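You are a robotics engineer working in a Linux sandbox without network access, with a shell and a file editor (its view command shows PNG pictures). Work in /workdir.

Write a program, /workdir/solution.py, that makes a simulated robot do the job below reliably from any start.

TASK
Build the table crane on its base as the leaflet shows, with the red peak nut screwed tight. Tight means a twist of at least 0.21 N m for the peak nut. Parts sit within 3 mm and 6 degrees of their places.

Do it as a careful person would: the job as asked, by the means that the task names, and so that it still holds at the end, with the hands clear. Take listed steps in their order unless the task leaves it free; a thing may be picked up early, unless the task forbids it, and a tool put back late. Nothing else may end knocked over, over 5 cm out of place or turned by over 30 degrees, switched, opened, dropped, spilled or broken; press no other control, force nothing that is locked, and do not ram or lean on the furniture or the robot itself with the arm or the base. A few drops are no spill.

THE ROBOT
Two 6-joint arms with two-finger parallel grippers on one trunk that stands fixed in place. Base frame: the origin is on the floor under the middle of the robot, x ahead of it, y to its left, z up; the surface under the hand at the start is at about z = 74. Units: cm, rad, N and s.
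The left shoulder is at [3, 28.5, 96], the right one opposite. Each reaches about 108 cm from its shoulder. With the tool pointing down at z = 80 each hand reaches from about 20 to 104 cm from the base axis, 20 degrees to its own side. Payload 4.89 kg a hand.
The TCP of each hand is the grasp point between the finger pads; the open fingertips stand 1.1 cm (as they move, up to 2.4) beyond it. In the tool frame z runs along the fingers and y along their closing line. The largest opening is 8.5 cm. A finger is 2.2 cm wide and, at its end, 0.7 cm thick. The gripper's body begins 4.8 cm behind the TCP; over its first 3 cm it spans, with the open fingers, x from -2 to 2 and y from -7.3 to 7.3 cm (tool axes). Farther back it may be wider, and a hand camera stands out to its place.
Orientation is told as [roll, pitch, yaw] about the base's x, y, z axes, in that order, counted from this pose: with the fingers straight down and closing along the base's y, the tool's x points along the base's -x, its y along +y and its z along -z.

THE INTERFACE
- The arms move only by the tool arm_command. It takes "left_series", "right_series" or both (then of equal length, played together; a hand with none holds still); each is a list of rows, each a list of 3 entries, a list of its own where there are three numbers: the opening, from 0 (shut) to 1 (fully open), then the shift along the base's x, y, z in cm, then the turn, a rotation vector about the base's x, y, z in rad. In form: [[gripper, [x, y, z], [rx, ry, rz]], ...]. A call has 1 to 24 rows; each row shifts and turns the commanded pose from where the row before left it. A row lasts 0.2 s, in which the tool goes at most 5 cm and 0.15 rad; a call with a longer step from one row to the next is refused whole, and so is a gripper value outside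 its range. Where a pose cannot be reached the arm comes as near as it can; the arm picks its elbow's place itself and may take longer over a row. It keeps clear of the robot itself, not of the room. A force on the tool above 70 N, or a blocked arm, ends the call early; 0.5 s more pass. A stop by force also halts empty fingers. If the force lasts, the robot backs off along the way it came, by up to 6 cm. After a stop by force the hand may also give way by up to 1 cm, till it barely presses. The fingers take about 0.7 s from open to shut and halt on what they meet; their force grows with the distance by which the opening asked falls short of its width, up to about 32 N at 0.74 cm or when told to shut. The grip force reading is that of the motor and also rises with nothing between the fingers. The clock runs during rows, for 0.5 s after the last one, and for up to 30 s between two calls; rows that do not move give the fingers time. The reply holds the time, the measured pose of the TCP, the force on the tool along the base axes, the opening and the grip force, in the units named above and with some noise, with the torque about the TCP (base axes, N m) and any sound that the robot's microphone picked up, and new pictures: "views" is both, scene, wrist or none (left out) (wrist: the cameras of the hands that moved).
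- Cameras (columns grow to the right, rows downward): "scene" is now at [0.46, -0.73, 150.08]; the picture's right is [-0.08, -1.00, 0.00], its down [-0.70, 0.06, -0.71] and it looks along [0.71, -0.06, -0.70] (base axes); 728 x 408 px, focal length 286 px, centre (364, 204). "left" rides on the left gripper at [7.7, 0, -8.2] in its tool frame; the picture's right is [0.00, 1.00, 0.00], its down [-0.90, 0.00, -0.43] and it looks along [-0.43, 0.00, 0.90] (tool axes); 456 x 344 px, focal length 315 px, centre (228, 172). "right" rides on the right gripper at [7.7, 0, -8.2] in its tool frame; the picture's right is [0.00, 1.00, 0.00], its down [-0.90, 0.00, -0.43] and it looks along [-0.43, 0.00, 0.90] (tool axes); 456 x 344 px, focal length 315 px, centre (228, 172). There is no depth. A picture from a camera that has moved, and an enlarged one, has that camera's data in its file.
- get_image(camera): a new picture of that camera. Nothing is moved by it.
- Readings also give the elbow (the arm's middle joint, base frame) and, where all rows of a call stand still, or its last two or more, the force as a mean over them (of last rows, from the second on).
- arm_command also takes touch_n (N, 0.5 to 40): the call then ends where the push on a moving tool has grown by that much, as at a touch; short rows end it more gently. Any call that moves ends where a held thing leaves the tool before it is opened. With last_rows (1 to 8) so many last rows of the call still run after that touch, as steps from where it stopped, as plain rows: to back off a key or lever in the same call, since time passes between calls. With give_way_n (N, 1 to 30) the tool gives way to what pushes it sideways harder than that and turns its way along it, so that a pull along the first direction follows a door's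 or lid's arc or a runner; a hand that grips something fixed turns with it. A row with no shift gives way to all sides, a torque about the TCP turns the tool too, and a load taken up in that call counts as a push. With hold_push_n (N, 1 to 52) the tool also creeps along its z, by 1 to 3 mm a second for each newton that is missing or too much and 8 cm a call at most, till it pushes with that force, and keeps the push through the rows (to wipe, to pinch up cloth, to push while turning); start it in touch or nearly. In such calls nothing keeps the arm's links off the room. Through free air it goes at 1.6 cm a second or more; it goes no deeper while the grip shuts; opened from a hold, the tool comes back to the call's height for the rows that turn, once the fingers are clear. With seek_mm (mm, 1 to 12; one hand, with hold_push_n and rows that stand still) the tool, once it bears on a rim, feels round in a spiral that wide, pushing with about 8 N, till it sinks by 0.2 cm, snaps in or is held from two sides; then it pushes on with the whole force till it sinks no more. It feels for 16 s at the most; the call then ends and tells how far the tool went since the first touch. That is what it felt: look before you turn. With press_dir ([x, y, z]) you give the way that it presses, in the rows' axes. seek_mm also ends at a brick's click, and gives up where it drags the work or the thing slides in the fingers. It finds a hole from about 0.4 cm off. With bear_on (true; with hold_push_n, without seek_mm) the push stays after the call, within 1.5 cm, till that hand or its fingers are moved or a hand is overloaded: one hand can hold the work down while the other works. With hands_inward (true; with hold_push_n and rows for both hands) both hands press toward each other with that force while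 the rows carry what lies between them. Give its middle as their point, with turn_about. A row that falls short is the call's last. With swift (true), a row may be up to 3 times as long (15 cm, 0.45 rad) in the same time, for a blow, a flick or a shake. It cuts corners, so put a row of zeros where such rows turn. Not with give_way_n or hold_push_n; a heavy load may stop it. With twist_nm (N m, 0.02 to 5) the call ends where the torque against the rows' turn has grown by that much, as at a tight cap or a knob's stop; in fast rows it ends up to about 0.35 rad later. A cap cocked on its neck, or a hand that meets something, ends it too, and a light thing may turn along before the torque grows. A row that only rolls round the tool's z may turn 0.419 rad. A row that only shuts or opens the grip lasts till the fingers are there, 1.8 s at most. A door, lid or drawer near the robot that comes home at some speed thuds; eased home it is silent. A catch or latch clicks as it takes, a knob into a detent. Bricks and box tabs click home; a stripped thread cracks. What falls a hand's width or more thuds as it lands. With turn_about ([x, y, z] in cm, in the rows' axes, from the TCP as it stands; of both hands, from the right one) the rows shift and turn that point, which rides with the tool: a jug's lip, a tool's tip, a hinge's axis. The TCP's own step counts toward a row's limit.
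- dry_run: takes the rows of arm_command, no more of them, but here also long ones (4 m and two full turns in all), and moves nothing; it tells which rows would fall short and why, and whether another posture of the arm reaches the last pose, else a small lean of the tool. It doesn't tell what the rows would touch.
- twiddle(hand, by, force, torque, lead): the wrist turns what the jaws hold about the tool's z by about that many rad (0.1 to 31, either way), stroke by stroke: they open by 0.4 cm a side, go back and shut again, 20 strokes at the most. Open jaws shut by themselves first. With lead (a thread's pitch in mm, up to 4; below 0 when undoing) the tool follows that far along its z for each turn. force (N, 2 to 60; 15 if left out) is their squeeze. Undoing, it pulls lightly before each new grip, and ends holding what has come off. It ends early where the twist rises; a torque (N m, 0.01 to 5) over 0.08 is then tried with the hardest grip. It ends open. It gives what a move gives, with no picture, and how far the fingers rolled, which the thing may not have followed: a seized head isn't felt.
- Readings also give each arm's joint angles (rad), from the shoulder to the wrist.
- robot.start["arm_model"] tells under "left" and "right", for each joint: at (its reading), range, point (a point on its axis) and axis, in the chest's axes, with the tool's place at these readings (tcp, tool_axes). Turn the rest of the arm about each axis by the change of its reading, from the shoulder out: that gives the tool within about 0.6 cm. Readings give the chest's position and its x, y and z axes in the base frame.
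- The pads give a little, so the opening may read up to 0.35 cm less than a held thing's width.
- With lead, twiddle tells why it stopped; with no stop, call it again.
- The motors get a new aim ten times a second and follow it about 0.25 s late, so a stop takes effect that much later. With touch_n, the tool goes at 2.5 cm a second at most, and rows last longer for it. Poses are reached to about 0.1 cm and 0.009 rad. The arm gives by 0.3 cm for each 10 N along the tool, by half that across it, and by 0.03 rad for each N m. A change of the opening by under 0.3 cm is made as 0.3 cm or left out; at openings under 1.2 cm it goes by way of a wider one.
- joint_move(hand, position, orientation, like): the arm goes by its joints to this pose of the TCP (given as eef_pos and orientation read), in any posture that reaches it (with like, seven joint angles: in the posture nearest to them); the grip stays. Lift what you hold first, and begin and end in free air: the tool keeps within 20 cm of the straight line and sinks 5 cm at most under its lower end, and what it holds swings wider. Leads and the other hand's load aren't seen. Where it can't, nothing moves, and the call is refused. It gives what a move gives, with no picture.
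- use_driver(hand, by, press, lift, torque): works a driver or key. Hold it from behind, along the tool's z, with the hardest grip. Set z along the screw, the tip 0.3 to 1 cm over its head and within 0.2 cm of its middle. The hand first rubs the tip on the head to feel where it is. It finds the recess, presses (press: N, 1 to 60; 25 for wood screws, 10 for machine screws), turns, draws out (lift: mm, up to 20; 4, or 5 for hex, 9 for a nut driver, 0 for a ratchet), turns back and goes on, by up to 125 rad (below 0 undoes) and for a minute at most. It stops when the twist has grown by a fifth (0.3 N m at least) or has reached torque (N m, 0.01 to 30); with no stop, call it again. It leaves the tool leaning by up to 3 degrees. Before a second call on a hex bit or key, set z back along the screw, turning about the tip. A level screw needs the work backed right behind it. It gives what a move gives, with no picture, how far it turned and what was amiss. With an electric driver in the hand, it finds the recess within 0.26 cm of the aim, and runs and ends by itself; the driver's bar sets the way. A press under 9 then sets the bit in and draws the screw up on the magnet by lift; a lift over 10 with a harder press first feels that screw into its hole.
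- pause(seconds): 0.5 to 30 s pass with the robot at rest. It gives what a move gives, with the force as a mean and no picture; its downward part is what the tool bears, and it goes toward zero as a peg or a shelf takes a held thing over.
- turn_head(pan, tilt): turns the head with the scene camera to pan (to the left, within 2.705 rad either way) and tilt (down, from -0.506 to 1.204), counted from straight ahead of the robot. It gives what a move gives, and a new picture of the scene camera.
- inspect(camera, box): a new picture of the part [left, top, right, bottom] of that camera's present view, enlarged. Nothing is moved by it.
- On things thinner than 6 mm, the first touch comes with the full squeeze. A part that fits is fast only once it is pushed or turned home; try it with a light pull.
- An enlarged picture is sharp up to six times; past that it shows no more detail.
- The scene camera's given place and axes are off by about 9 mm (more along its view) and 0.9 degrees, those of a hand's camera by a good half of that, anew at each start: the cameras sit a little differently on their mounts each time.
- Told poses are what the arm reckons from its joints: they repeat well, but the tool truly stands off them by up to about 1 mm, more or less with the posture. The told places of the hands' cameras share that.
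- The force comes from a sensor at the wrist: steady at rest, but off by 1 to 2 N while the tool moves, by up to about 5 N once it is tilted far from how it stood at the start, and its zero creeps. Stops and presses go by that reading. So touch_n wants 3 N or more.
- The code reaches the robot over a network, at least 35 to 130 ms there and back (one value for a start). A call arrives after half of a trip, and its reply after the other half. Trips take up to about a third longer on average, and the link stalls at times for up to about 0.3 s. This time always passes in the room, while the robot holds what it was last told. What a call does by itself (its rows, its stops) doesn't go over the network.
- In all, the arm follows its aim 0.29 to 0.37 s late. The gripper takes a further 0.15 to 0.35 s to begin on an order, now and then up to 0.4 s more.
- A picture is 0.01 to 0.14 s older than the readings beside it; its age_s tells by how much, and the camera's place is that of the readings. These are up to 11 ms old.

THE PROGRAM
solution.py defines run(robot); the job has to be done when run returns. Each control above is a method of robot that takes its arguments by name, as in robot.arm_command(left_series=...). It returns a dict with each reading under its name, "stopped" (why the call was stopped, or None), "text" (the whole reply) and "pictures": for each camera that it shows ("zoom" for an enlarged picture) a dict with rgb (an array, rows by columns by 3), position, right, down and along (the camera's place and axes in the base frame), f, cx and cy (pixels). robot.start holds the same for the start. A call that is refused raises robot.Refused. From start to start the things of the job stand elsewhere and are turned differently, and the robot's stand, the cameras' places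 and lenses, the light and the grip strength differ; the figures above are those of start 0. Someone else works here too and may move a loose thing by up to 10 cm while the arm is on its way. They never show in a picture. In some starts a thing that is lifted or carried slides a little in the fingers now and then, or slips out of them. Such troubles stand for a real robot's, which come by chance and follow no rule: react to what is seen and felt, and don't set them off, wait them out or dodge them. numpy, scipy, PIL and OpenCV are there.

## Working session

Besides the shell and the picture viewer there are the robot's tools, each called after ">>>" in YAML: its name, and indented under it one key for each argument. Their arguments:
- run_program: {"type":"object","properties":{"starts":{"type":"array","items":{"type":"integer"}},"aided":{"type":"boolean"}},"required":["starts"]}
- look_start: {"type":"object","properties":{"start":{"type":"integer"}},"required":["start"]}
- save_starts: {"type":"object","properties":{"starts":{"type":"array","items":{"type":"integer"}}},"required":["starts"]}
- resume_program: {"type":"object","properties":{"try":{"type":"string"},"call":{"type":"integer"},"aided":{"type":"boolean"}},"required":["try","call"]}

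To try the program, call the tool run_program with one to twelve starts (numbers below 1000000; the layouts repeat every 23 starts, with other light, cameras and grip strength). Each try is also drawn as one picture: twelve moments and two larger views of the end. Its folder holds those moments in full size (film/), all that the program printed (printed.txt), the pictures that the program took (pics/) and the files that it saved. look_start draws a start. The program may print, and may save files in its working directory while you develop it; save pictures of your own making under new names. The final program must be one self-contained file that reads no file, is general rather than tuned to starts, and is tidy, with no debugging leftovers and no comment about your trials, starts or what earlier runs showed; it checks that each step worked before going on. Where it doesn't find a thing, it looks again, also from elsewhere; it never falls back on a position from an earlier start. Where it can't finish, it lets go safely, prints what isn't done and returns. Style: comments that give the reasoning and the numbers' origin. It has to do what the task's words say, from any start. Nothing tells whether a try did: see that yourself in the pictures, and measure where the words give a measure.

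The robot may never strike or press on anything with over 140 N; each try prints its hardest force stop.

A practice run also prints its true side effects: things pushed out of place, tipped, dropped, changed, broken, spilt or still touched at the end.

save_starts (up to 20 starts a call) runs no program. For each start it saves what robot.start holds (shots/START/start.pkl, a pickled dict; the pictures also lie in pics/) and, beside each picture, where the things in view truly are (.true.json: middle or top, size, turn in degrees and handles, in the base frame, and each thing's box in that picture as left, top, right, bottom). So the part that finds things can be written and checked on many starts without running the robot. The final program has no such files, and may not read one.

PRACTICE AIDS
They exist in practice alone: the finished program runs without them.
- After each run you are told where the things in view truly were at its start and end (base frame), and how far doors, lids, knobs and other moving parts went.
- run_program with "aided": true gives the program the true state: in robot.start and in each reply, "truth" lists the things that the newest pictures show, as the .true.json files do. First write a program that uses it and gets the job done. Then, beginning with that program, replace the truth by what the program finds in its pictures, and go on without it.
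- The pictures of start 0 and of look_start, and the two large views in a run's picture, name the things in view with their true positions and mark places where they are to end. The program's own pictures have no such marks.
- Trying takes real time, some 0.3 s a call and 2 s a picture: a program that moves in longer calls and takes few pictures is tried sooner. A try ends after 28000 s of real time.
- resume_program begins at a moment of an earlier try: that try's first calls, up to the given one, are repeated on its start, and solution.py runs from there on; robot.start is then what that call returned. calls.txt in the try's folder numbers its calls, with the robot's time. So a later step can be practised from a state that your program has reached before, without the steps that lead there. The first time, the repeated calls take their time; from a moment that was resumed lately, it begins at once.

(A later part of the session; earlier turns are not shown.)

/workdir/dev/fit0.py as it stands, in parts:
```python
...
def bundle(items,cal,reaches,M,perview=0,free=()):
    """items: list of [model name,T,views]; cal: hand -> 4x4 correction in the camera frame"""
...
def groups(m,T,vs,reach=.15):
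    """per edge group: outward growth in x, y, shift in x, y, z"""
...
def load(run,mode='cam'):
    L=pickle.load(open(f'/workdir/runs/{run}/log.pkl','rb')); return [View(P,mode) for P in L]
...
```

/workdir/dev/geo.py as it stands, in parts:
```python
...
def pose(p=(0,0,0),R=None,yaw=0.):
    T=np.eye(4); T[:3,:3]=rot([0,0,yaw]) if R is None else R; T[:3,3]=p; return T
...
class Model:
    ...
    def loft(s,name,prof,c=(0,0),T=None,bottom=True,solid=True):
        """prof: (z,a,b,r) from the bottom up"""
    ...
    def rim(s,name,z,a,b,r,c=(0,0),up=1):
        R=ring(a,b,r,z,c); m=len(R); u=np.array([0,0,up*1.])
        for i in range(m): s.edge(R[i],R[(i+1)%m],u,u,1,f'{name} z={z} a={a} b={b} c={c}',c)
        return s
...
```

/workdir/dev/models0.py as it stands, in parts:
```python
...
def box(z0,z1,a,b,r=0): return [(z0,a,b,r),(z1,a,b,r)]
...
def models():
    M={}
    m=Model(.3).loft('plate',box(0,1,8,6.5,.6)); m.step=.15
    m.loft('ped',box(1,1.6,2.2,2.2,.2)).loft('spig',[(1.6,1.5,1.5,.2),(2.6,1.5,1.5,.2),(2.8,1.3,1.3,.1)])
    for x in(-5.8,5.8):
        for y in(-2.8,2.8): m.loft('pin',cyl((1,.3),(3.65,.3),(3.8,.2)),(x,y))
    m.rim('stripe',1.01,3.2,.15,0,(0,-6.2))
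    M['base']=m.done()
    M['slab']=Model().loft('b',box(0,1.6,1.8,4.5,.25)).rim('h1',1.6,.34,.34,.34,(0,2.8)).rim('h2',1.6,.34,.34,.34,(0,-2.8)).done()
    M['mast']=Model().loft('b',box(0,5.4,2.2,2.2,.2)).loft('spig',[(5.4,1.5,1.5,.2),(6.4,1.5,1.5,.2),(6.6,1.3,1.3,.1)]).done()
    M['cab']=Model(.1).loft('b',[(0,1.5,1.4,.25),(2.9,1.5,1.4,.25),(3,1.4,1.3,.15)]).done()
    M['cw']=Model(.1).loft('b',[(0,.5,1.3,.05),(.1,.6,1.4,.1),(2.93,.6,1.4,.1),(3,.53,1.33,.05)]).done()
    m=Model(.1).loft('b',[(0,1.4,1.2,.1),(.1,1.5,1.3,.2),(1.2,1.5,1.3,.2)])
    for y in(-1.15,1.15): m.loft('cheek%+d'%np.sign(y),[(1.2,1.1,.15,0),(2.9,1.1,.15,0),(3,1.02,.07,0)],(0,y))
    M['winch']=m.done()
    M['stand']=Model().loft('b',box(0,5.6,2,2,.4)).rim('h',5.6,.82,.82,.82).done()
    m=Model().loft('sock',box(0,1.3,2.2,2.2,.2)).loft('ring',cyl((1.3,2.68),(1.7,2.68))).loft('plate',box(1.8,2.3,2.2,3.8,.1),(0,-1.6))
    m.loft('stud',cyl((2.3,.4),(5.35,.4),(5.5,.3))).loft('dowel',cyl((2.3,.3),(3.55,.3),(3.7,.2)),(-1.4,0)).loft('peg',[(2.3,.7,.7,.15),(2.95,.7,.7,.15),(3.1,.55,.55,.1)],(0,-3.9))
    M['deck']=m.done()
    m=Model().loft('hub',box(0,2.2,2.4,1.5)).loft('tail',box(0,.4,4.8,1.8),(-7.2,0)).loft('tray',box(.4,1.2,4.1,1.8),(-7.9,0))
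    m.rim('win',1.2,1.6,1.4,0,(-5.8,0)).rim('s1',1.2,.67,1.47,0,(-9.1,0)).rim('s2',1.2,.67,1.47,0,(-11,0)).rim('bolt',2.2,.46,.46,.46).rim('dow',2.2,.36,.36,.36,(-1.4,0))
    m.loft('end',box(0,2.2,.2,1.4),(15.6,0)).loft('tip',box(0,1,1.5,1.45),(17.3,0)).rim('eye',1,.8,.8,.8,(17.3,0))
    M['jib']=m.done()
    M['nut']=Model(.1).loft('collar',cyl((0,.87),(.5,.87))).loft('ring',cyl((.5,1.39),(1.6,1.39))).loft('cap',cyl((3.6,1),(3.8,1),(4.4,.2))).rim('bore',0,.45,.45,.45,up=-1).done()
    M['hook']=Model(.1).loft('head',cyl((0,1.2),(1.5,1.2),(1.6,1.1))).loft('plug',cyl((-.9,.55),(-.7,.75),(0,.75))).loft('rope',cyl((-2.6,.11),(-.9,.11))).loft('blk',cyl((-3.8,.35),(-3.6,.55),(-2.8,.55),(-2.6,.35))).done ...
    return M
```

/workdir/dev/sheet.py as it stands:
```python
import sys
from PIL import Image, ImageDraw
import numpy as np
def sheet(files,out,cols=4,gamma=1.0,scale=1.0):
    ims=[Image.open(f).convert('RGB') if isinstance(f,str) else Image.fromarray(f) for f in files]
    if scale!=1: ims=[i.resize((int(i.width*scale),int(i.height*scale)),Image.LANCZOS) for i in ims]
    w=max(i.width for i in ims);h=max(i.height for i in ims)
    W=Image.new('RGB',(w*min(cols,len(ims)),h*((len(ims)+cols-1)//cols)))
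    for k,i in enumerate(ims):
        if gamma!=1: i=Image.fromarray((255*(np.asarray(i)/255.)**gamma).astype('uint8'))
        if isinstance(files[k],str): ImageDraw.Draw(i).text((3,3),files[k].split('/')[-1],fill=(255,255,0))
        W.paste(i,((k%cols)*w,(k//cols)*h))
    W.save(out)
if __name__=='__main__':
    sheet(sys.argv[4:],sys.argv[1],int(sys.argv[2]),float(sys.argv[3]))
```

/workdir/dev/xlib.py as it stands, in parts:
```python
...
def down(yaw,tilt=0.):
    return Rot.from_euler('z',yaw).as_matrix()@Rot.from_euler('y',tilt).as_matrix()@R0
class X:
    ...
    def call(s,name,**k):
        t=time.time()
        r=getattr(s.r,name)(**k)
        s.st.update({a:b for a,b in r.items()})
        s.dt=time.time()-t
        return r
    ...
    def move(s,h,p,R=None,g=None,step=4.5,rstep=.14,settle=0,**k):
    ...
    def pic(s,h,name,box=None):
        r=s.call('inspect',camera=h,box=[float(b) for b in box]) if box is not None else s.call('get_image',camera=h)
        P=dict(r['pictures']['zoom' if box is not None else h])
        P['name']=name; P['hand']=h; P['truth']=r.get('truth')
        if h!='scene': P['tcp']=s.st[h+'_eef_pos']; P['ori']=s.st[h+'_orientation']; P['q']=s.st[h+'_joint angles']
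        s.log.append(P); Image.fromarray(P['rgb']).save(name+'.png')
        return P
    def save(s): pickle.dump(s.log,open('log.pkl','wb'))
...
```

View /workdir/pics/o.png

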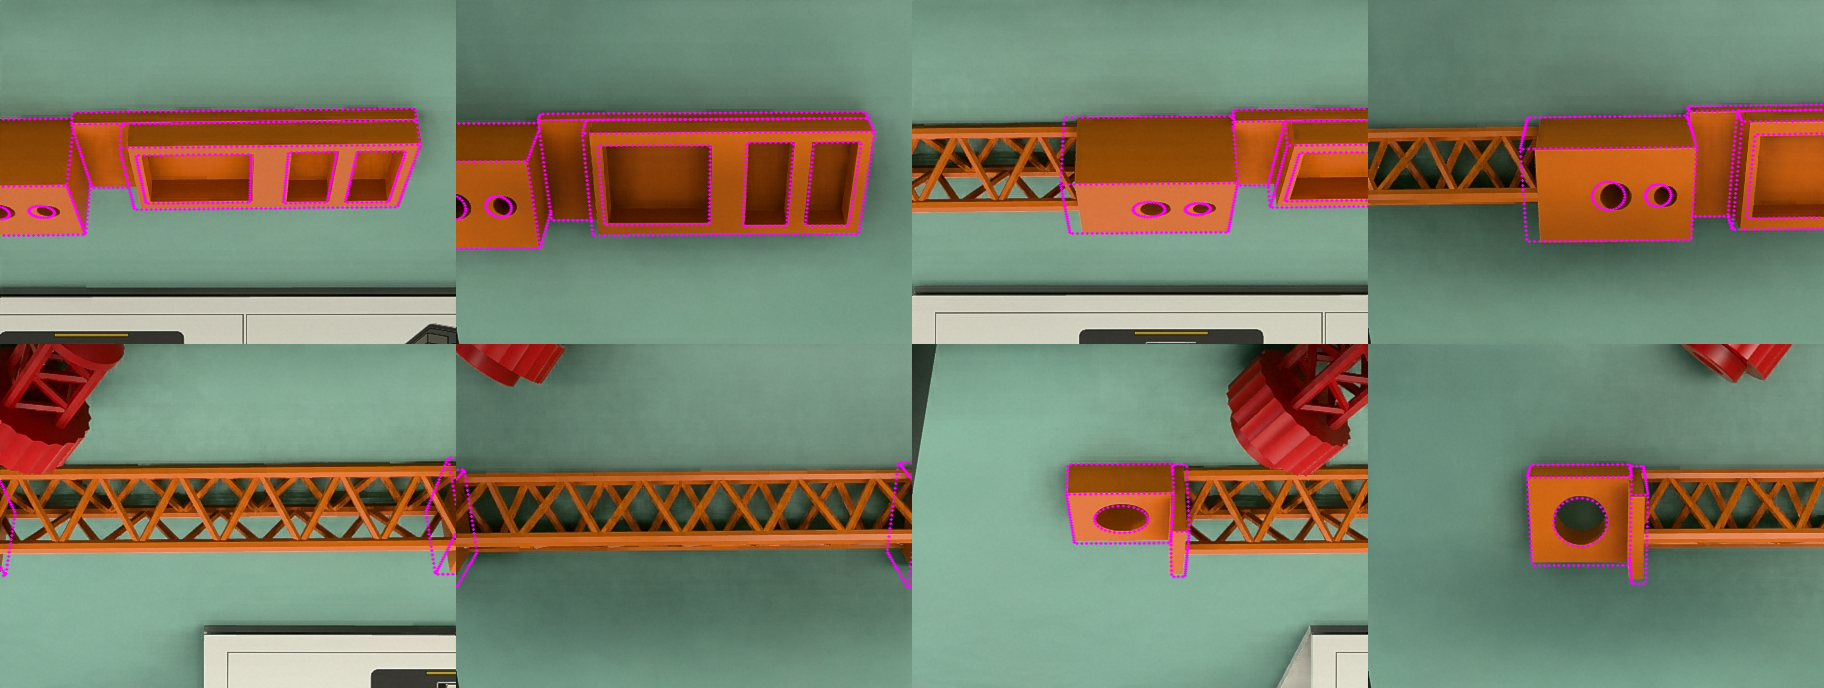

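```bash
cd /workdir/dev; python3 - <<'E'
s=open('models0.py').read()
a=s.index("    m=Model().loft('hub'"); b=s.index("    M['jib']")
s=s[:a]+"""    m=Model().loft('hub',box(0,2.2,2.2,1.5)).loft('tail',box(0,.4,4.8,1.8),(-7,0)).loft('tray',box(.4,1.2,4,1.8),(-7.8,0),bottom=False)
    m.rim('win',1.2,1.55,1.35,0,(-5.7,0)).rim('s1',1.2,.65,1.45,0,(-8.95,0)).rim('s2',1.2,.65,1.45,0,(-10.75,0)).rim('bolt',2.2,.45,.45,.45).rim('dow',2.2,.34,.34,.34,(-1.4,0))
    m.loft('end',box(0,2.2,.2,1.3),(15.9,0)).loft('tip',box(0,1,1.5,1.4),(17.5,0)).rim('eye',1,.8,.8,.8,(17.5,0))
    for y,z in((-1.1,.15),(1.1,.15),(0,2.05)): m.loft('chord%s'%y,box(z-.15,z+.15,6.75,.15),(8.95,y))
"""+s[b:]
s=s.replace("box(0,5.6,2,2,.4)).rim('h',5.6,.82,.82,.82)","box(0,5.3,2,2,.4)).rim('h',5.3,.85,.85,.85)").replace("(3.55,.3),(3.7,.2)","(3.7,.3),(3.8,.2)").replace("(2.95,.7,.7,.15),(3.1,.55,.55,.1)","(3.1,.7,.7,.15),(3.3,.5,.5,.1)").replace("(2.9,1.5,1.4,.25),(3,1.4,1.3,.15)","(2.9,1.5,1.4,.25),(3,1.42,1.32,.17)")
open('models0.py','w').write(s)
E
cat > t1.py <<'E'
from fit0 import *
M=models()
V=load('005_start1','tcp'); S=lambda n:[v for v in V if v.name[:-1]==n and v.name!='cab5']
cal,it=pickle.load(open('fit2.pkl','rb'))
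items=[[n,T,S(n)] for n,T in it]
rs=bundle(items,cal,[.2,.15,.1,.1],M)
for nm,T,vs in items[3:5]: groups(M[nm],T,vs,.12)
V=load('006_start19','tcp')
cal,it=pickle.load(open('fit19.pkl','rb'))
items=[[n,T@pose([-.2 if n=='jib' else 0,0,0]),[v for v in V if v.name[:3]==n]] for n,T in it]
rs=bundle(items,cal,[.3,.2,.2,.1,.1,.1],M); print(rs.mean(),cal['right'][:3,3],Rot.from_matrix(cal['right'][:3,:3]).as_rotvec())
nm,T,vs=items[1]; print(T[:3,3]); groups(M[nm],T,vs,.15)
E
python3 t1.py | cut -c1-125
```

```text
   sock.r0 z=0 a=2.2 b=2.2                    n= 138 da -0.009 db -0.019 | dx +0.007 dy +0.011 dz +0.017  mad 0.010
   sock.r1 z=1.3 a=2.2 b=2.2                  n=  66 da +0.006 db -0.014 | dx -0.002 dy -0.002 dz +0.010  mad 0.020
   sock.s0 a=2.2 b=2.2                        n=  33 da +0.001 db -0.016 | dx -0.009 dy -0.012 dz -0.000  mad 0.022
   ring.r0 z=1.3 a=2.68 b=2.68                n= 181 da -0.002 db -0.002 | dx +0.006 dy -0.001 dz +0.010  mad 0.020
   ring.r1 z=1.7 a=2.68 b=2.68                n= 350 da +0.028 db +0.024 | dx -0.003 dy -0.002 dz +0.008  mad 0.013
   plate.r0 z=1.8 a=2.2 b=3.8                 n= 402 da +0.002 db -0.012 | dx +0.001 dy +0.010 dz +0.026  mad 0.010
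   plate.r1 z=2.3 a=2.2 b=3.8                 n= 939 da -0.001 db +0.003 | dx +0.002 dy -0.001 dz -0.013  mad 0.010
   plate.s0 a=2.2 b=3.8                       n=  27 da -0.011 db -0.034 | dx +0.001 dy +0.011 dz +0.000  mad 0.010
   stud.r0 z=2.3 a=0.4 b=0.4                  n=  41 da +0.001 db -0.014 | dx -0.001 dy -0.002 dz +0.007  mad 0.007
   stud.r1 z=5.35 a=0.4 b=0.4                 n=  88 da -0.002 db +0.006 | dx +0.000 dy -0.003 dz -0.033  mad 0.013
   stud.r2 z=5.5 a=0.3 b=0.3                  n=  80 da +0.005 db +0.005 | dx -0.000 dy -0.002 dz +0.016  mad 0.008
   stud.s0 a=0.4 b=0.4                        n= 176 da -0.009 db -0.007 | dx -0.003 dy +0.012 dz -0.000  mad 0.014
   dowel.r0 z=2.3 a=0.3 b=0.3                 n=  28 da -0.004 db -0.010 | dx +0.000 dy -0.007 dz +0.011  mad 0.008
   dowel.r1 z=3.7 a=0.3 b=0.3                 n=  66 da -0.001 db -0.002 | dx -0.005 dy -0.003 dz -0.002  mad 0.008
   dowel.r2 z=3.8 a=0.2 b=0.2                 n=  54 da +0.003 db +0.008 | dx -0.003 dy -0.001 dz +0.023  mad 9.000
   dowel.s0 a=0.3 b=0.3                       n=  70 da -0.012 db -0.021 | dx +0.001 dy +0.014 dz +0.000  mad 0.017
   peg.r0 z=2.3 a=0.7 b=0.7                   n=  82 da -0.002 db -0.004 | dx +0.004 dy +0.001 dz +0.013  mad 0.008
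   peg.r1 z=3.1 a=0.7 b=0.7                   n= 162 da -0.001 db -0.016 | dx -0.000 dy +0.004 dz +0.056  mad 0.011
   peg.r2 z=3.3 a=0.5 b=0.5                   n= 160 da +0.045 db +0.044 | dx +0.001 dy -0.004 dz +0.013  mad 0.006
   peg.s0 a=0.7 b=0.7                         n=  40 da -0.006 db -0.013 | dx -0.004 dy +0.021 dz +0.000  mad 0.014
   b.r0 z=0 a=2 b=2                           n= 196 da -0.013 db -0.015 | dx +0.009 dy +0.006 dz +0.009  mad 0.004
   b.r1 z=5.3 a=2 b=2                         n= 666 da -0.004 db -0.003 | dx -0.001 dy +0.002 dz -0.009  mad 0.008
   b.s0 a=2 b=2                               n= 276 da -0.004 db -0.008 | dx -0.004 dy +0.000 dz -0.000  mad 0.007
   h z=5.3 a=0.85 b=0.85 c=(0, 0)             n= 250 da +0.006 db +0.004 | dx +0.001 dy -0.002 dz -0.006  mad 0.005
0.019271657949282546 [-0.417 -0.04  -0.258] [0.007 0.001 0.005]
[93.761 -8.616 74.   ]
   hub.r0 z=0 a=2.2 b=1.5                     n= 366 da -0.016 db -0.020 | dx -0.016 dy +0.020 dz -0.024  mad 0.014
   hub.r1 z=2.2 a=2.2 b=1.5                   n= 910 da +0.001 db -0.000 | dx +0.009 dy +0.015 dz -0.025  mad 0.013
   hub.s0 a=2.2 b=1.5                         n= 223 da -0.009 db -0.016 | dx +0.002 dy +0.001 dz -0.000  mad 0.015
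   tail.r0 z=0 a=4.8 b=1.8                    n= 583 da -0.023 db -0.020 | dx -0.023 dy +0.020 dz -0.041  mad 0.009
   tail.r1 z=0.4 a=4.8 b=1.8                  n= 734 da +0.018 db +0.015 | dx -0.018 dy -0.020 dz -0.005  mad 0.022
   tail.s0 a=4.8 b=1.8                        n=  24 da +0.011 db -0.029 | dx -0.007 dy +0.040 dz +0.000  mad 0.014
   tray.r1 z=1.2 a=4 b=1.8                    n=1258 da -0.000 db +0.004 | dx -0.004 dy +0.017 dz -0.042  mad 0.011
   tray.s0 a=4 b=1.8                          n=  51 da -0.003 db -0.028 | dx -0.009 dy +0.017 dz +0.000  mad 0.013
   win z=1.2 a=1.55 b=1.35 c=(-5.7, 0)        n= 747 da +0.002 db +0.009 | dx +0.000 dy +0.009 dz -0.026  mad 0.013
   s1 z=1.2 a=0.65 b=1.45 c=(-8.95, 0)        n= 362 da +0.003 db +0.004 | dx -0.003 dy -0.000 dz -0.020  mad 0.010
   s2 z=1.2 a=0.65 b=1.45 c=(-10.75, 0)       n= 319 da +0.005 db +0.004 | dx -0.009 dy +0.005 dz -0.031  mad 0.010
   bolt z=2.2 a=0.45 b=0.45 c=(0, 0)          n= 163 da -0.017 db -0.025 | dx +0.007 dy +0.018 dz -0.023  mad 0.012
   dow z=2.2 a=0.34 b=0.34 c=(-1.4, 0)        n= 152 da -0.017 db -0.018 | dx +0.005 dy +0.018 dz -0.029  mad 0.014
   end.r0 z=0 a=0.2 b=1.3                     n=  57 da +0.004 db +0.000 | dx -0.004 dy -0.000 dz -0.010  mad 0.040
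   end.r1 z=2.2 a=0.2 b=1.3                   n= 225 da +0.004 db -0.002 | dx +0.005 dy -0.017 dz +0.006  mad 0.012
   end.s0 a=0.2 b=1.3                         n= 134 da -0.018 db -0.013 | dx -0.014 dy -0.007 dz -0.000  mad 0.014
   tip.r0 z=0 a=1.5 b=1.4                     n= 121 da -0.015 db -0.004 | dx +0.009 dy +0.004 dz -0.022  mad 0.005
   tip.r1 z=1 a=1.5 b=1.4                     n= 345 da -0.011 db -0.003 | dx +0.010 dy -0.012 dz -0.022  mad 0.009
   tip.s0 a=1.5 b=1.4                         n=  61 da -0.018 db -0.015 | dx -0.014 dy -0.010 dz -0.000  mad 0.007
   eye z=1 a=0.8 b=0.8 c=(17.5, 0)            n= 166 da -0.001 db -0.000 | dx -0.002 dy -0.012 dz -0.029  mad 0.008
   chord-1.1.r0 z=0.0 a=6.75 b=0.15           n= 830 da -0.019 db -0.023 | dx -0.019 dy +0.002 dz -0.033  mad 0.016
   chord-1.1.r1 z=0.3 a=6.75 b=0.15           n=1510 da +0.011 db +0.000 | dx +0.006 dy -0.014 dz +0.024  mad 0.027
   chord1.1.r0 z=0.0 a=6.75 b=0.15            n= 497 da +0.000 db +0.005 | dx +0.000 dy -0.005 dz +0.031  mad 0.029
   chord1.1.r1 z=0.3 a=6.75 b=0.15            n=1110 da +0.057 db -0.004 | dx -0.019 dy +0.025 dz -0.004  mad 0.015
   chord0.r0 z=1.9 a=6.75 b=0.15              n= 833 da -0.011 db +0.043 | dx -0.011 dy +0.007 dz +0.050  mad 0.020
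   chord0.r1 z=2.1999999999999997 a=6.75 b=0.15 n=1515 da +0.009 db +0.011 | dx +0.003 dy -0.006 dz +0.004  mad 0.023
   chord0.s0 a=6.75 b=0.15                    n=  13 da -0.006 db +0.004 | dx +0.001 dy -0.002 dz +0.000  mad 0.017
```

```bash
cd /workdir; sed -i 's/(3.1,.7,.7,.15),(3.3,.5,.5,.1)/(3.15,.7,.7,.15),(3.3,.55,.55,.1)/' dev/models0.py
cat > solution.py <<'E'
import sys,os; sys.path.insert(0,'/workdir/dev')
from xlib import *
def run(robot):
    x=X(robot); h='right'
    x.move('left',[55,45,105],down(0))
    x.move(h,[75,-15,90],down(0))
    def show(tag):
        s=x.st; print(tag,s['t'],s[h+'_eef_pos'],s[h+'_orientation'],s[h+'_wrist_force'],s[h+'_finger_gap'],s[h+'_grip_force'],s['stopped'])
    for i in range(3): x.call('pause',seconds=.5); show('pause')
    for i in range(4): x.call('arm_command',right_series=[[1,[0,0,0],[0,0,0]]]); show('zero')
    for i in range(5): x.call('arm_command',right_series=[[1,[.03,0,0],[0,0,0]]]); show('x+.03')
    for i in range(5): x.call('arm_command',right_series=[[1,[0,0,-.5],[0,0,0]]]); show('z-.5')
    for i in range(5): x.call('arm_command',right_series=[[1,[0,0,0],[0,0,.003]]]); show('rz')
    for i in range(3):
        x.call('arm_command',right_series=[[1,[0,0,-.4],[0,0,0]]]*5,touch_n=3); show('down')
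        x.call('arm_command',right_series=[[1,[0,0,2],[0,0,0]]]); show('up')
    x.move(h,[72,-20,92],down(0))
    for g in [1,.8,.6,.45,.3,.15,0]:
        x.call('arm_command',right_series=[[g,[0,0,0],[0,0,0]]]); show('g%s'%g); x.pic(h,'f%03d'%(g*100))
    # fingertip height by touching the table
    for g in [0,.3,.6,1]:
        x.move(h,[72,-12,79],down(1.57),g=g,settle=4)
        x.call('arm_command',right_series=[[g,[0,0,-.25],[0,0,0]]]*20,touch_n=3); show('touch g%s'%g); print(x.st['text'][:200])
        x.call('pause',seconds=.5); show('pause')
    # the base
    x.move(h,[72,-12,86],g=.8)
    x.move(h,[82.5,-6.6,86],down(np.radians(11)))
    x.move(h,[82.5,-6.6,76.9],g=.6)
    x.call('arm_command',right_series=[[0,[0,0,0],[0,0,0]]]); show('shut'); x.g[h]=0
    x.call('pause',seconds=1); print(x.st['right_mean force'])
    x.move(h,[82.5,-6.6,78.4],step=.3); show('lift')
    x.call('pause',seconds=1); print(x.st['right_mean force'])
    x.pic(h,'lifted')
    x.move(h,[76,-5,78.4],down(np.radians(48)),step=.5,rstep=.05)
    x.call('arm_command',right_series=[[0,[0,0,-.25],[0,0,0]]]*7,touch_n=12); show('set')
    x.call('arm_command',right_series=[[.6,[0,0,0],[0,0,0]]]); x.g[h]=.6
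    x.move(h,[76,-5,90])
    x.save()
E
```

```text
(no output)
```

>>> run_program:
  starts: [1]

```text
start 1: the program ran to its end; ended at 90 s after 69 calls; force stops 0; side effects: none; picture: runs/007_start1/film.png
truly, at the start (base frame, cm): crane base middle [82.5, -6.6, 75.9], turned -79.0 degrees; ballast slab middle [73.8, 12.8, 74.8], turned -109.0 degrees; ballast slab middle [64.0, 34.2, 74.8], turned -38.0 degrees; ballast slab middle [67.2, -19.8, 74.8], turned 77.0 degrees; ballast slab middle [63.9, 21.6, 74.8], turned 157.0 degrees; mast section middle [65.8, -33.4, 77.3], turned 51.0 degrees; mast section middle [87.6, -47.7, 77.3], turned 172.0 degrees; mast section middle [75.9, -46.2, 77.3], turned -88.0 degrees; slewing deck middle [63.2, -3.9, 76.7], turned 156.0 degrees; crane jib middle [96.8, -8.1, 75.1], turned 94.0 degrees; crane cab middle [87.5, -30.5, 75.5], turned -102.0 degrees; counterweight middle [86.0, 16.3, 75.5], turned -92.0 degrees; counterweight middle [88.7, 6.1, 75.5], turned 165.0 degrees; crane winch middle [79.8, 20.2, 75.5], turned 71.0 degrees; hook block middle [88.7, -23.9, 74.9], turned -127.0 degrees; peak nut middle [76.8, -29.3, 75.3], turned 114.0 degrees
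truly, at the end (base frame, cm): crane base middle [76.0, -5.1, 75.9], turned -42.0 degrees; ballast slab middle [73.8, 12.8, 74.8], turned -109.0 degrees; ballast slab middle [64.0, 34.2, 74.8], turned -38.0 degrees; ballast slab middle [67.2, -19.8, 74.8], turned 77.0 degrees; ballast slab middle [63.9, 21.6, 74.8], turned 157.0 degrees; mast section middle [65.8, -33.4, 77.3], turned 51.0 degrees; slewing deck middle [63.2, -3.9, 76.7], turned 156.0 degrees; crane jib middle [96.8, -8.1, 75.1], turned 94.0 degrees; crane cab middle [87.5, -30.5, 75.5], turned -102.0 degrees; counterweight middle [86.0, 16.3, 75.5], turned -92.0 degrees; counterweight middle [88.7, 6.1, 75.5], turned 165.0 degrees; crane winch middle [79.8, 20.2, 75.5], turned 71.0 degrees; hook block middle [88.7, -23.9, 74.9], turned -127.0 degrees; peak nut middle [76.8, -29.3, 75.3], turned 114.0 degrees; table crane leaflet middle [112.4, -8.6, 87.3], turned -89.0 degrees
's line, as far along as the tool got
t: 56.5
left_eef_pos: [55.0, 44.97, 105.05]
left_orientation: [0.0, 0.0, 0.0]
left_wrist_force: [0.0, -0.4, -0.7]
left_torque: [0.07, 0.02, -0.01]
left_finger_gap: 8.53
left_grip_force: 0.0
left_joint
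pause 57.6 [72.03, -12.03, 76.37] [0.002, -0.007, 1.573] [-0.4, -0.6, 1.2] 2.6 0.2 None
move right [ 72 -12  79] err [-0.06 -0.01 -0.05] [-0.002 -0.007 -0.006] t 59.2 real 1.3
touch g0.6 62.6 [71.97, -12.01, 76.08] [-0.005, 0.002, 1.564] [-0.6, -0.1, 1.6] 5.08 0.2 stopped in row 14 (right hand): the force on the tool changed by as much as was asked; the commanded pose now lies on the row's line, as far along as the tool got
t: 62.6
left_eef_pos: [55.01, 44.97, 105.05]
left_orientation: [0.0, 0.0, 0.0]
left_wrist_force: [-0.5, -0.2, -0.5]
left_torque: [0.05, -0.07, -0.01]
left_finger_gap: 8.53
left_grip_force: 0.1
left_jo
pause 63.7 [71.97, -12.01, 76.08] [-0.005, 0.002, 1.564] [-0.5, -0.3, 1.4] 5.08 0.3 None
move right [ 72 -12  79] err [-0.03 -0.02 -0.02] [-0.002  0.004  0.003] t 65.3 real 1.4
touch g1 68.7 [72.0, -12.04, 76.1] [0.002, 0.002, 1.573] [-0.3, -0.3, 1.0] 8.53 0.1 stopped in row 14 (right hand): the force on the tool changed by as much as was asked; the commanded pose now lies on the row's line, as far along as the tool got
t: 68.7
left_eef_pos: [55.0, 44.97, 105.05]
left_orientation: [0.0, 0.0, 0.0]
left_wrist_force: [0.1, -0.5, 0.0]
left_torque: [0.07, 0.01, 0.0]
left_finger_gap: 8.53
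left_grip_force: 0.1
left_joint an
pause 69.7 [72.01, -12.04, 76.1] [0.004, 0.002, 1.573] [-0.5, -0.3, 1.5] 8.47 0.0 None
move right [ 72 -12  86] err [-0.03 -0.02 -0.01] [ 0.    -0.002  0.   ] t 71.0 real 1.0
move right [82.5 -6.6 86. ] err [-0.02  0.05 -0.03] [-0.002 -0.004 -0.003] t 73.8 real 1.9
move right [82.5 -6.6 76.9] err [0.01 0.01 0.15] [0.001 0.001 0.   ] t 75.0 real 1.6
shut 77.1 [82.5, -6.59, 77.18] [0.0, -0.002, 0.19] [-2.5, -1.3, 6.6] 4.4 33.5 None
[-2.13, -1.1, 7.25]
move right [82.5 -6.6 78.4] err [ 0.02  0.   -0.8 ] [-0.     0.002  0.   ] t 80.3 real 2.0
lift 80.3 [82.52, -6.6, 77.6] [0.0, 0.0, 0.19] [-0.6, -0.1, -13.4] 4.4 33.5 None
[-0.48, -0.15, -13.36]
move right [76.  -5.  78.4] err [-0.06 -0.1   0.54] [0.    0.    0.002] t 85.5 real 4.6
set 86.8 [76.07, -5.0, 79.04] [-0.002, -0.007, 0.838] [1.9, -1.0, 3.3] 2.55 16.4 stopped in row 4 (right hand): the held thing left the tool; the commanded pose is now the measured one
move right [76 -5 90] err [-0.03 -0.01  0.03] [-0.001 -0.001 -0.   ] t 89.5 real 1.1
```

```bash
cd /workdir; R=$(ls -d runs/* | tail -1); cut -c1-170 $R/printed.txt | grep -v "^left_" | head -75; python3 dev/sheet.py pics/o.png 4 0.6 $R/f???.png $R/lifted.png
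```

```text
move left [ 55  45 105] err [0.02 0.   0.11] [-0.003 -0.001 -0.   ] t 2.2 real 1.6
move right [ 75 -15  90] err [ 0.   -0.09  0.09] [0. 0. 0.] t 5.2 real 1.9
pause 6.2 [74.99, -15.09, 90.08] [0.0, 0.0, 0.0] [-0.8, -0.1, 0.4] 8.53 0.0 None
pause 7.3 [74.99, -15.09, 90.09] [0.0, 0.0, 0.0] [-0.7, 0.0, 0.2] 8.53 0.0 None
pause 8.4 [74.99, -15.09, 90.08] [0.0, 0.0, 0.0] [-0.9, 0.1, 0.2] 8.53 0.0 None
zero 10.1 [75.0, -14.99, 89.98] [0.0, 0.0, 0.0] [-1.0, 0.4, 0.0] 8.53 0.0 None
zero 10.9 [75.01, -14.99, 89.99] [0.0, 0.0, 0.0] [-0.9, 0.6, 0.0] 8.53 0.1 None
zero 11.8 [75.0, -14.99, 89.99] [0.0, 0.0, 0.0] [-0.9, 0.4, -0.1] 8.53 0.1 None
zero 12.7 [75.01, -14.99, 89.99] [0.0, 0.0, 0.0] [-0.8, 0.3, -0.1] 8.53 0.0 None
x+.03 13.5 [75.09, -15.0, 89.98] [0.0, 0.0, 0.0] [-0.9, 0.6, 0.0] 8.53 0.1 None
x+.03 14.4 [75.09, -14.99, 90.0] [0.0, 0.0, 0.0] [-0.9, 0.5, 0.0] 8.53 0.0 None
x+.03 15.2 [75.09, -15.0, 90.0] [0.0, 0.0, 0.0] [-0.9, 0.2, -0.1] 8.53 0.1 None
x+.03 16.1 [75.18, -15.01, 89.99] [0.0, 0.0, 0.0] [-0.9, -0.1, -0.2] 8.53 0.1 None
x+.03 17.0 [75.18, -15.01, 90.0] [0.0, 0.0, 0.0] [-0.9, 0.0, -0.2] 8.53 0.0 None
z-.5 17.8 [75.17, -14.99, 89.45] [0.0, 0.0, 0.0] [-0.4, -0.5, 0.2] 8.53 0.0 None
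z-.5 18.7 [75.2, -14.96, 89.01] [0.0, 0.0, 0.0] [-0.6, -0.7, 0.4] 8.53 0.0 None
z-.5 19.5 [75.19, -14.98, 88.51] [0.0, 0.0, 0.0] [-0.7, -0.2, 0.6] 8.53 0.0 None
z-.5 20.4 [75.21, -14.98, 88.0] [0.0, 0.0, 0.0] [0.2, -0.1, 0.8] 8.53 0.0 None
z-.5 21.2 [75.19, -14.99, 87.46] [0.0, 0.0, 0.0] [-0.3, -0.6, 0.4] 8.53 0.0 None
rz 22.1 [75.2, -14.99, 87.48] [0.0, 0.0, 0.0] [-0.3, -0.7, 0.5] 8.53 0.1 None
rz 23.0 [75.2, -14.98, 87.48] [0.0, 0.0, 0.009] [-0.3, -0.3, 0.2] 8.53 0.0 None
rz 23.8 [75.2, -14.99, 87.48] [0.0, 0.0, 0.009] [-0.3, -0.6, 0.2] 8.53 0.0 None
rz 24.7 [75.2, -14.98, 87.48] [0.0, 0.0, 0.009] [-0.4, -0.5, 0.2] 8.53 0.0 None
rz 25.6 [75.2, -14.98, 87.48] [0.0, 0.0, 0.017] [0.0, -0.6, 0.2] 8.53 0.1 None
down 27.2 [75.21, -14.96, 85.54] [0.0, 0.0, 0.017] [0.3, -0.8, 1.3] 8.53 0.0 None
up 28.1 [75.2, -14.97, 87.46] [0.0, 0.0, 0.017] [0.2, -0.4, 0.1] 8.53 0.1 None
down 29.7 [75.21, -14.98, 85.5] [0.0, 0.0, 0.017] [0.0, -0.4, 0.3] 8.53 0.1 None
up 30.6 [75.17, -14.98, 87.51] [0.0, 0.0, 0.017] [-0.4, -0.2, -0.6] 8.53 0.0 None
down 32.3 [75.19, -14.96, 85.52] [0.0, 0.0, 0.017] [0.7, -0.5, 0.1] 8.53 0.0 None
up 33.2 [75.2, -14.97, 87.51] [0.0, 0.0, 0.017] [0.1, -0.5, 0.2] 8.53 0.0 None
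move right [ 72 -20  92] err [-0.04  0.01  0.  ] [ 0.002 -0.001 -0.004] t 34.2 real 0.9
g1 35.1 [71.99, -19.94, 92.0] [-0.002, 0.002, -0.002] [-0.2, -0.4, 0.6] 8.53 0.1 None
g0.8 36.5 [71.99, -19.94, 92.01] [0.0, 0.002, -0.002] [-0.2, -0.4, 0.4] 6.85 0.0 None
g0.6 37.9 [71.99, -19.94, 92.0] [0.0, 0.002, -0.002] [-0.2, -0.2, 0.7] 5.12 0.1 None
g0.45 39.3 [71.99, -19.94, 92.0] [0.0, 0.002, -0.002] [-0.3, -0.3, 0.6] 3.85 0.0 None
g0.3 40.7 [71.99, -19.94, 92.0] [0.0, 0.002, -0.002] [-0.3, -0.4, 0.6] 2.52 0.0 None
g0.15 42.1 [71.99, -19.94, 92.0] [0.0, 0.002, -0.002] [-0.1, -0.2, 0.6] 1.25 0.1 None
g0 43.5 [71.99, -19.94, 92.0] [0.0, 0.002, -0.002] [-0.1, -0.5, 0.6] 0.0 25.3 None
move right [ 72 -12  79] err [ 0.01 -0.03  0.02] [-0.002  0.002  0.003] t 47.5 real 2.5
touch g0 50.7 [72.02, -12.03, 76.37] [0.003, 0.002, 1.573] [-0.7, -0.1, 0.8] 0.0 24.7 stopped in row 13 (right hand): the force on the tool changed by as much as was aske
t: 50.7
pause 51.7 [72.02, -12.03, 76.37] [0.002, 0.002, 1.573] [-0.6, -0.2, 0.6] 0.0 25.1 None
move right [ 72 -12  79] err [ 0.   -0.03 -0.02] [0.007 0.002 0.003] t 53.4 real 1.6
touch g0.3 56.5 [72.03, -12.03, 76.37] [0.002, -0.007, 1.573] [-0.5, -0.7, 1.9] 2.6 0.1 stopped in row 13 (right hand): the force on the tool changed by as much as was as
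t: 56.5
pause 57.6 [72.03, -12.03, 76.37] [0.002, -0.007, 1.573] [-0.4, -0.6, 1.2] 2.6 0.2 None
move right [ 72 -12  79] err [-0.06 -0.01 -0.05] [-0.002 -0.007 -0.006] t 59.2 real 1.3
touch g0.6 62.6 [71.97, -12.01, 76.08] [-0.005, 0.002, 1.564] [-0.6, -0.1, 1.6] 5.08 0.2 stopped in row 14 (right hand): the force on the tool changed by as much as was a
t: 62.6
pause 63.7 [71.97, -12.01, 76.08] [-0.005, 0.002, 1.564] [-0.5, -0.3, 1.4] 5.08 0.3 None
move right [ 72 -12  79] err [-0.03 -0.02 -0.02] [-0.002  0.004  0.003] t 65.3 real 1.4
touch g1 68.7 [72.0, -12.04, 76.1] [0.002, 0.002, 1.573] [-0.3, -0.3, 1.0] 8.53 0.1 stopped in row 14 (right hand): the force on the tool changed by as much as was asked;
t: 68.7
pause 69.7 [72.01, -12.04, 76.1] [0.004, 0.002, 1.573] [-0.5, -0.3, 1.5] 8.47 0.0 None
move right [ 72 -12  86] err [-0.03 -0.02 -0.01] [ 0.    -0.002  0.   ] t 71.0 real 1.0
move right [82.5 -6.6 86. ] err [-0.02  0.05 -0.03] [-0.002 -0.004 -0.003] t 73.8 real 1.9
move right [82.5 -6.6 76.9] err [0.01 0.01 0.15] [0.001 0.001 0.   ] t 75.0 real 1.6
shut 77.1 [82.5, -6.59, 77.18] [0.0, -0.002, 0.19] [-2.5, -1.3, 6.6] 4.4 33.5 None
[-2.13, -1.1, 7.25]
move right [82.5 -6.6 78.4] err [ 0.02  0.   -0.8 ] [-0.     0.002  0.   ] t 80.3 real 2.0
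lift 80.3 [82.52, -6.6, 77.6] [0.0, 0.0, 0.19] [-0.6, -0.1, -13.4] 4.4 33.5 None
[-0.48, -0.15, -13.36]
move right [76.  -5.  78.4] err [-0.06 -0.1   0.54] [0.    0.    0.002] t 85.5 real 4.6
set 86.8 [76.07, -5.0, 79.04] [-0.002, -0.007, 0.838] [1.9, -1.0, 3.3] 2.55 16.4 stopped in row 4 (right hand): the held thing left the tool; the commanded pose is now th
move right [76 -5 90] err [-0.03 -0.01  0.03] [-0.001 -0.001 -0.   ] t 89.5 real 1.1
```

View /workdir/pics/o.png

```text
read_image /workdir/pics/o.png failed: ret.returncode=1, ret.stderr=b'convert: the picture is 5120x3000 pixels; each side may be at most 4096\n'
```

```bash
cd /workdir
R=$(ls -d runs/* | tail -1); python3 dev/sheet.py pics/o.png 4 0.6 $R/f[01]??.png $R/lifted.png
```

```text
(no output)
```

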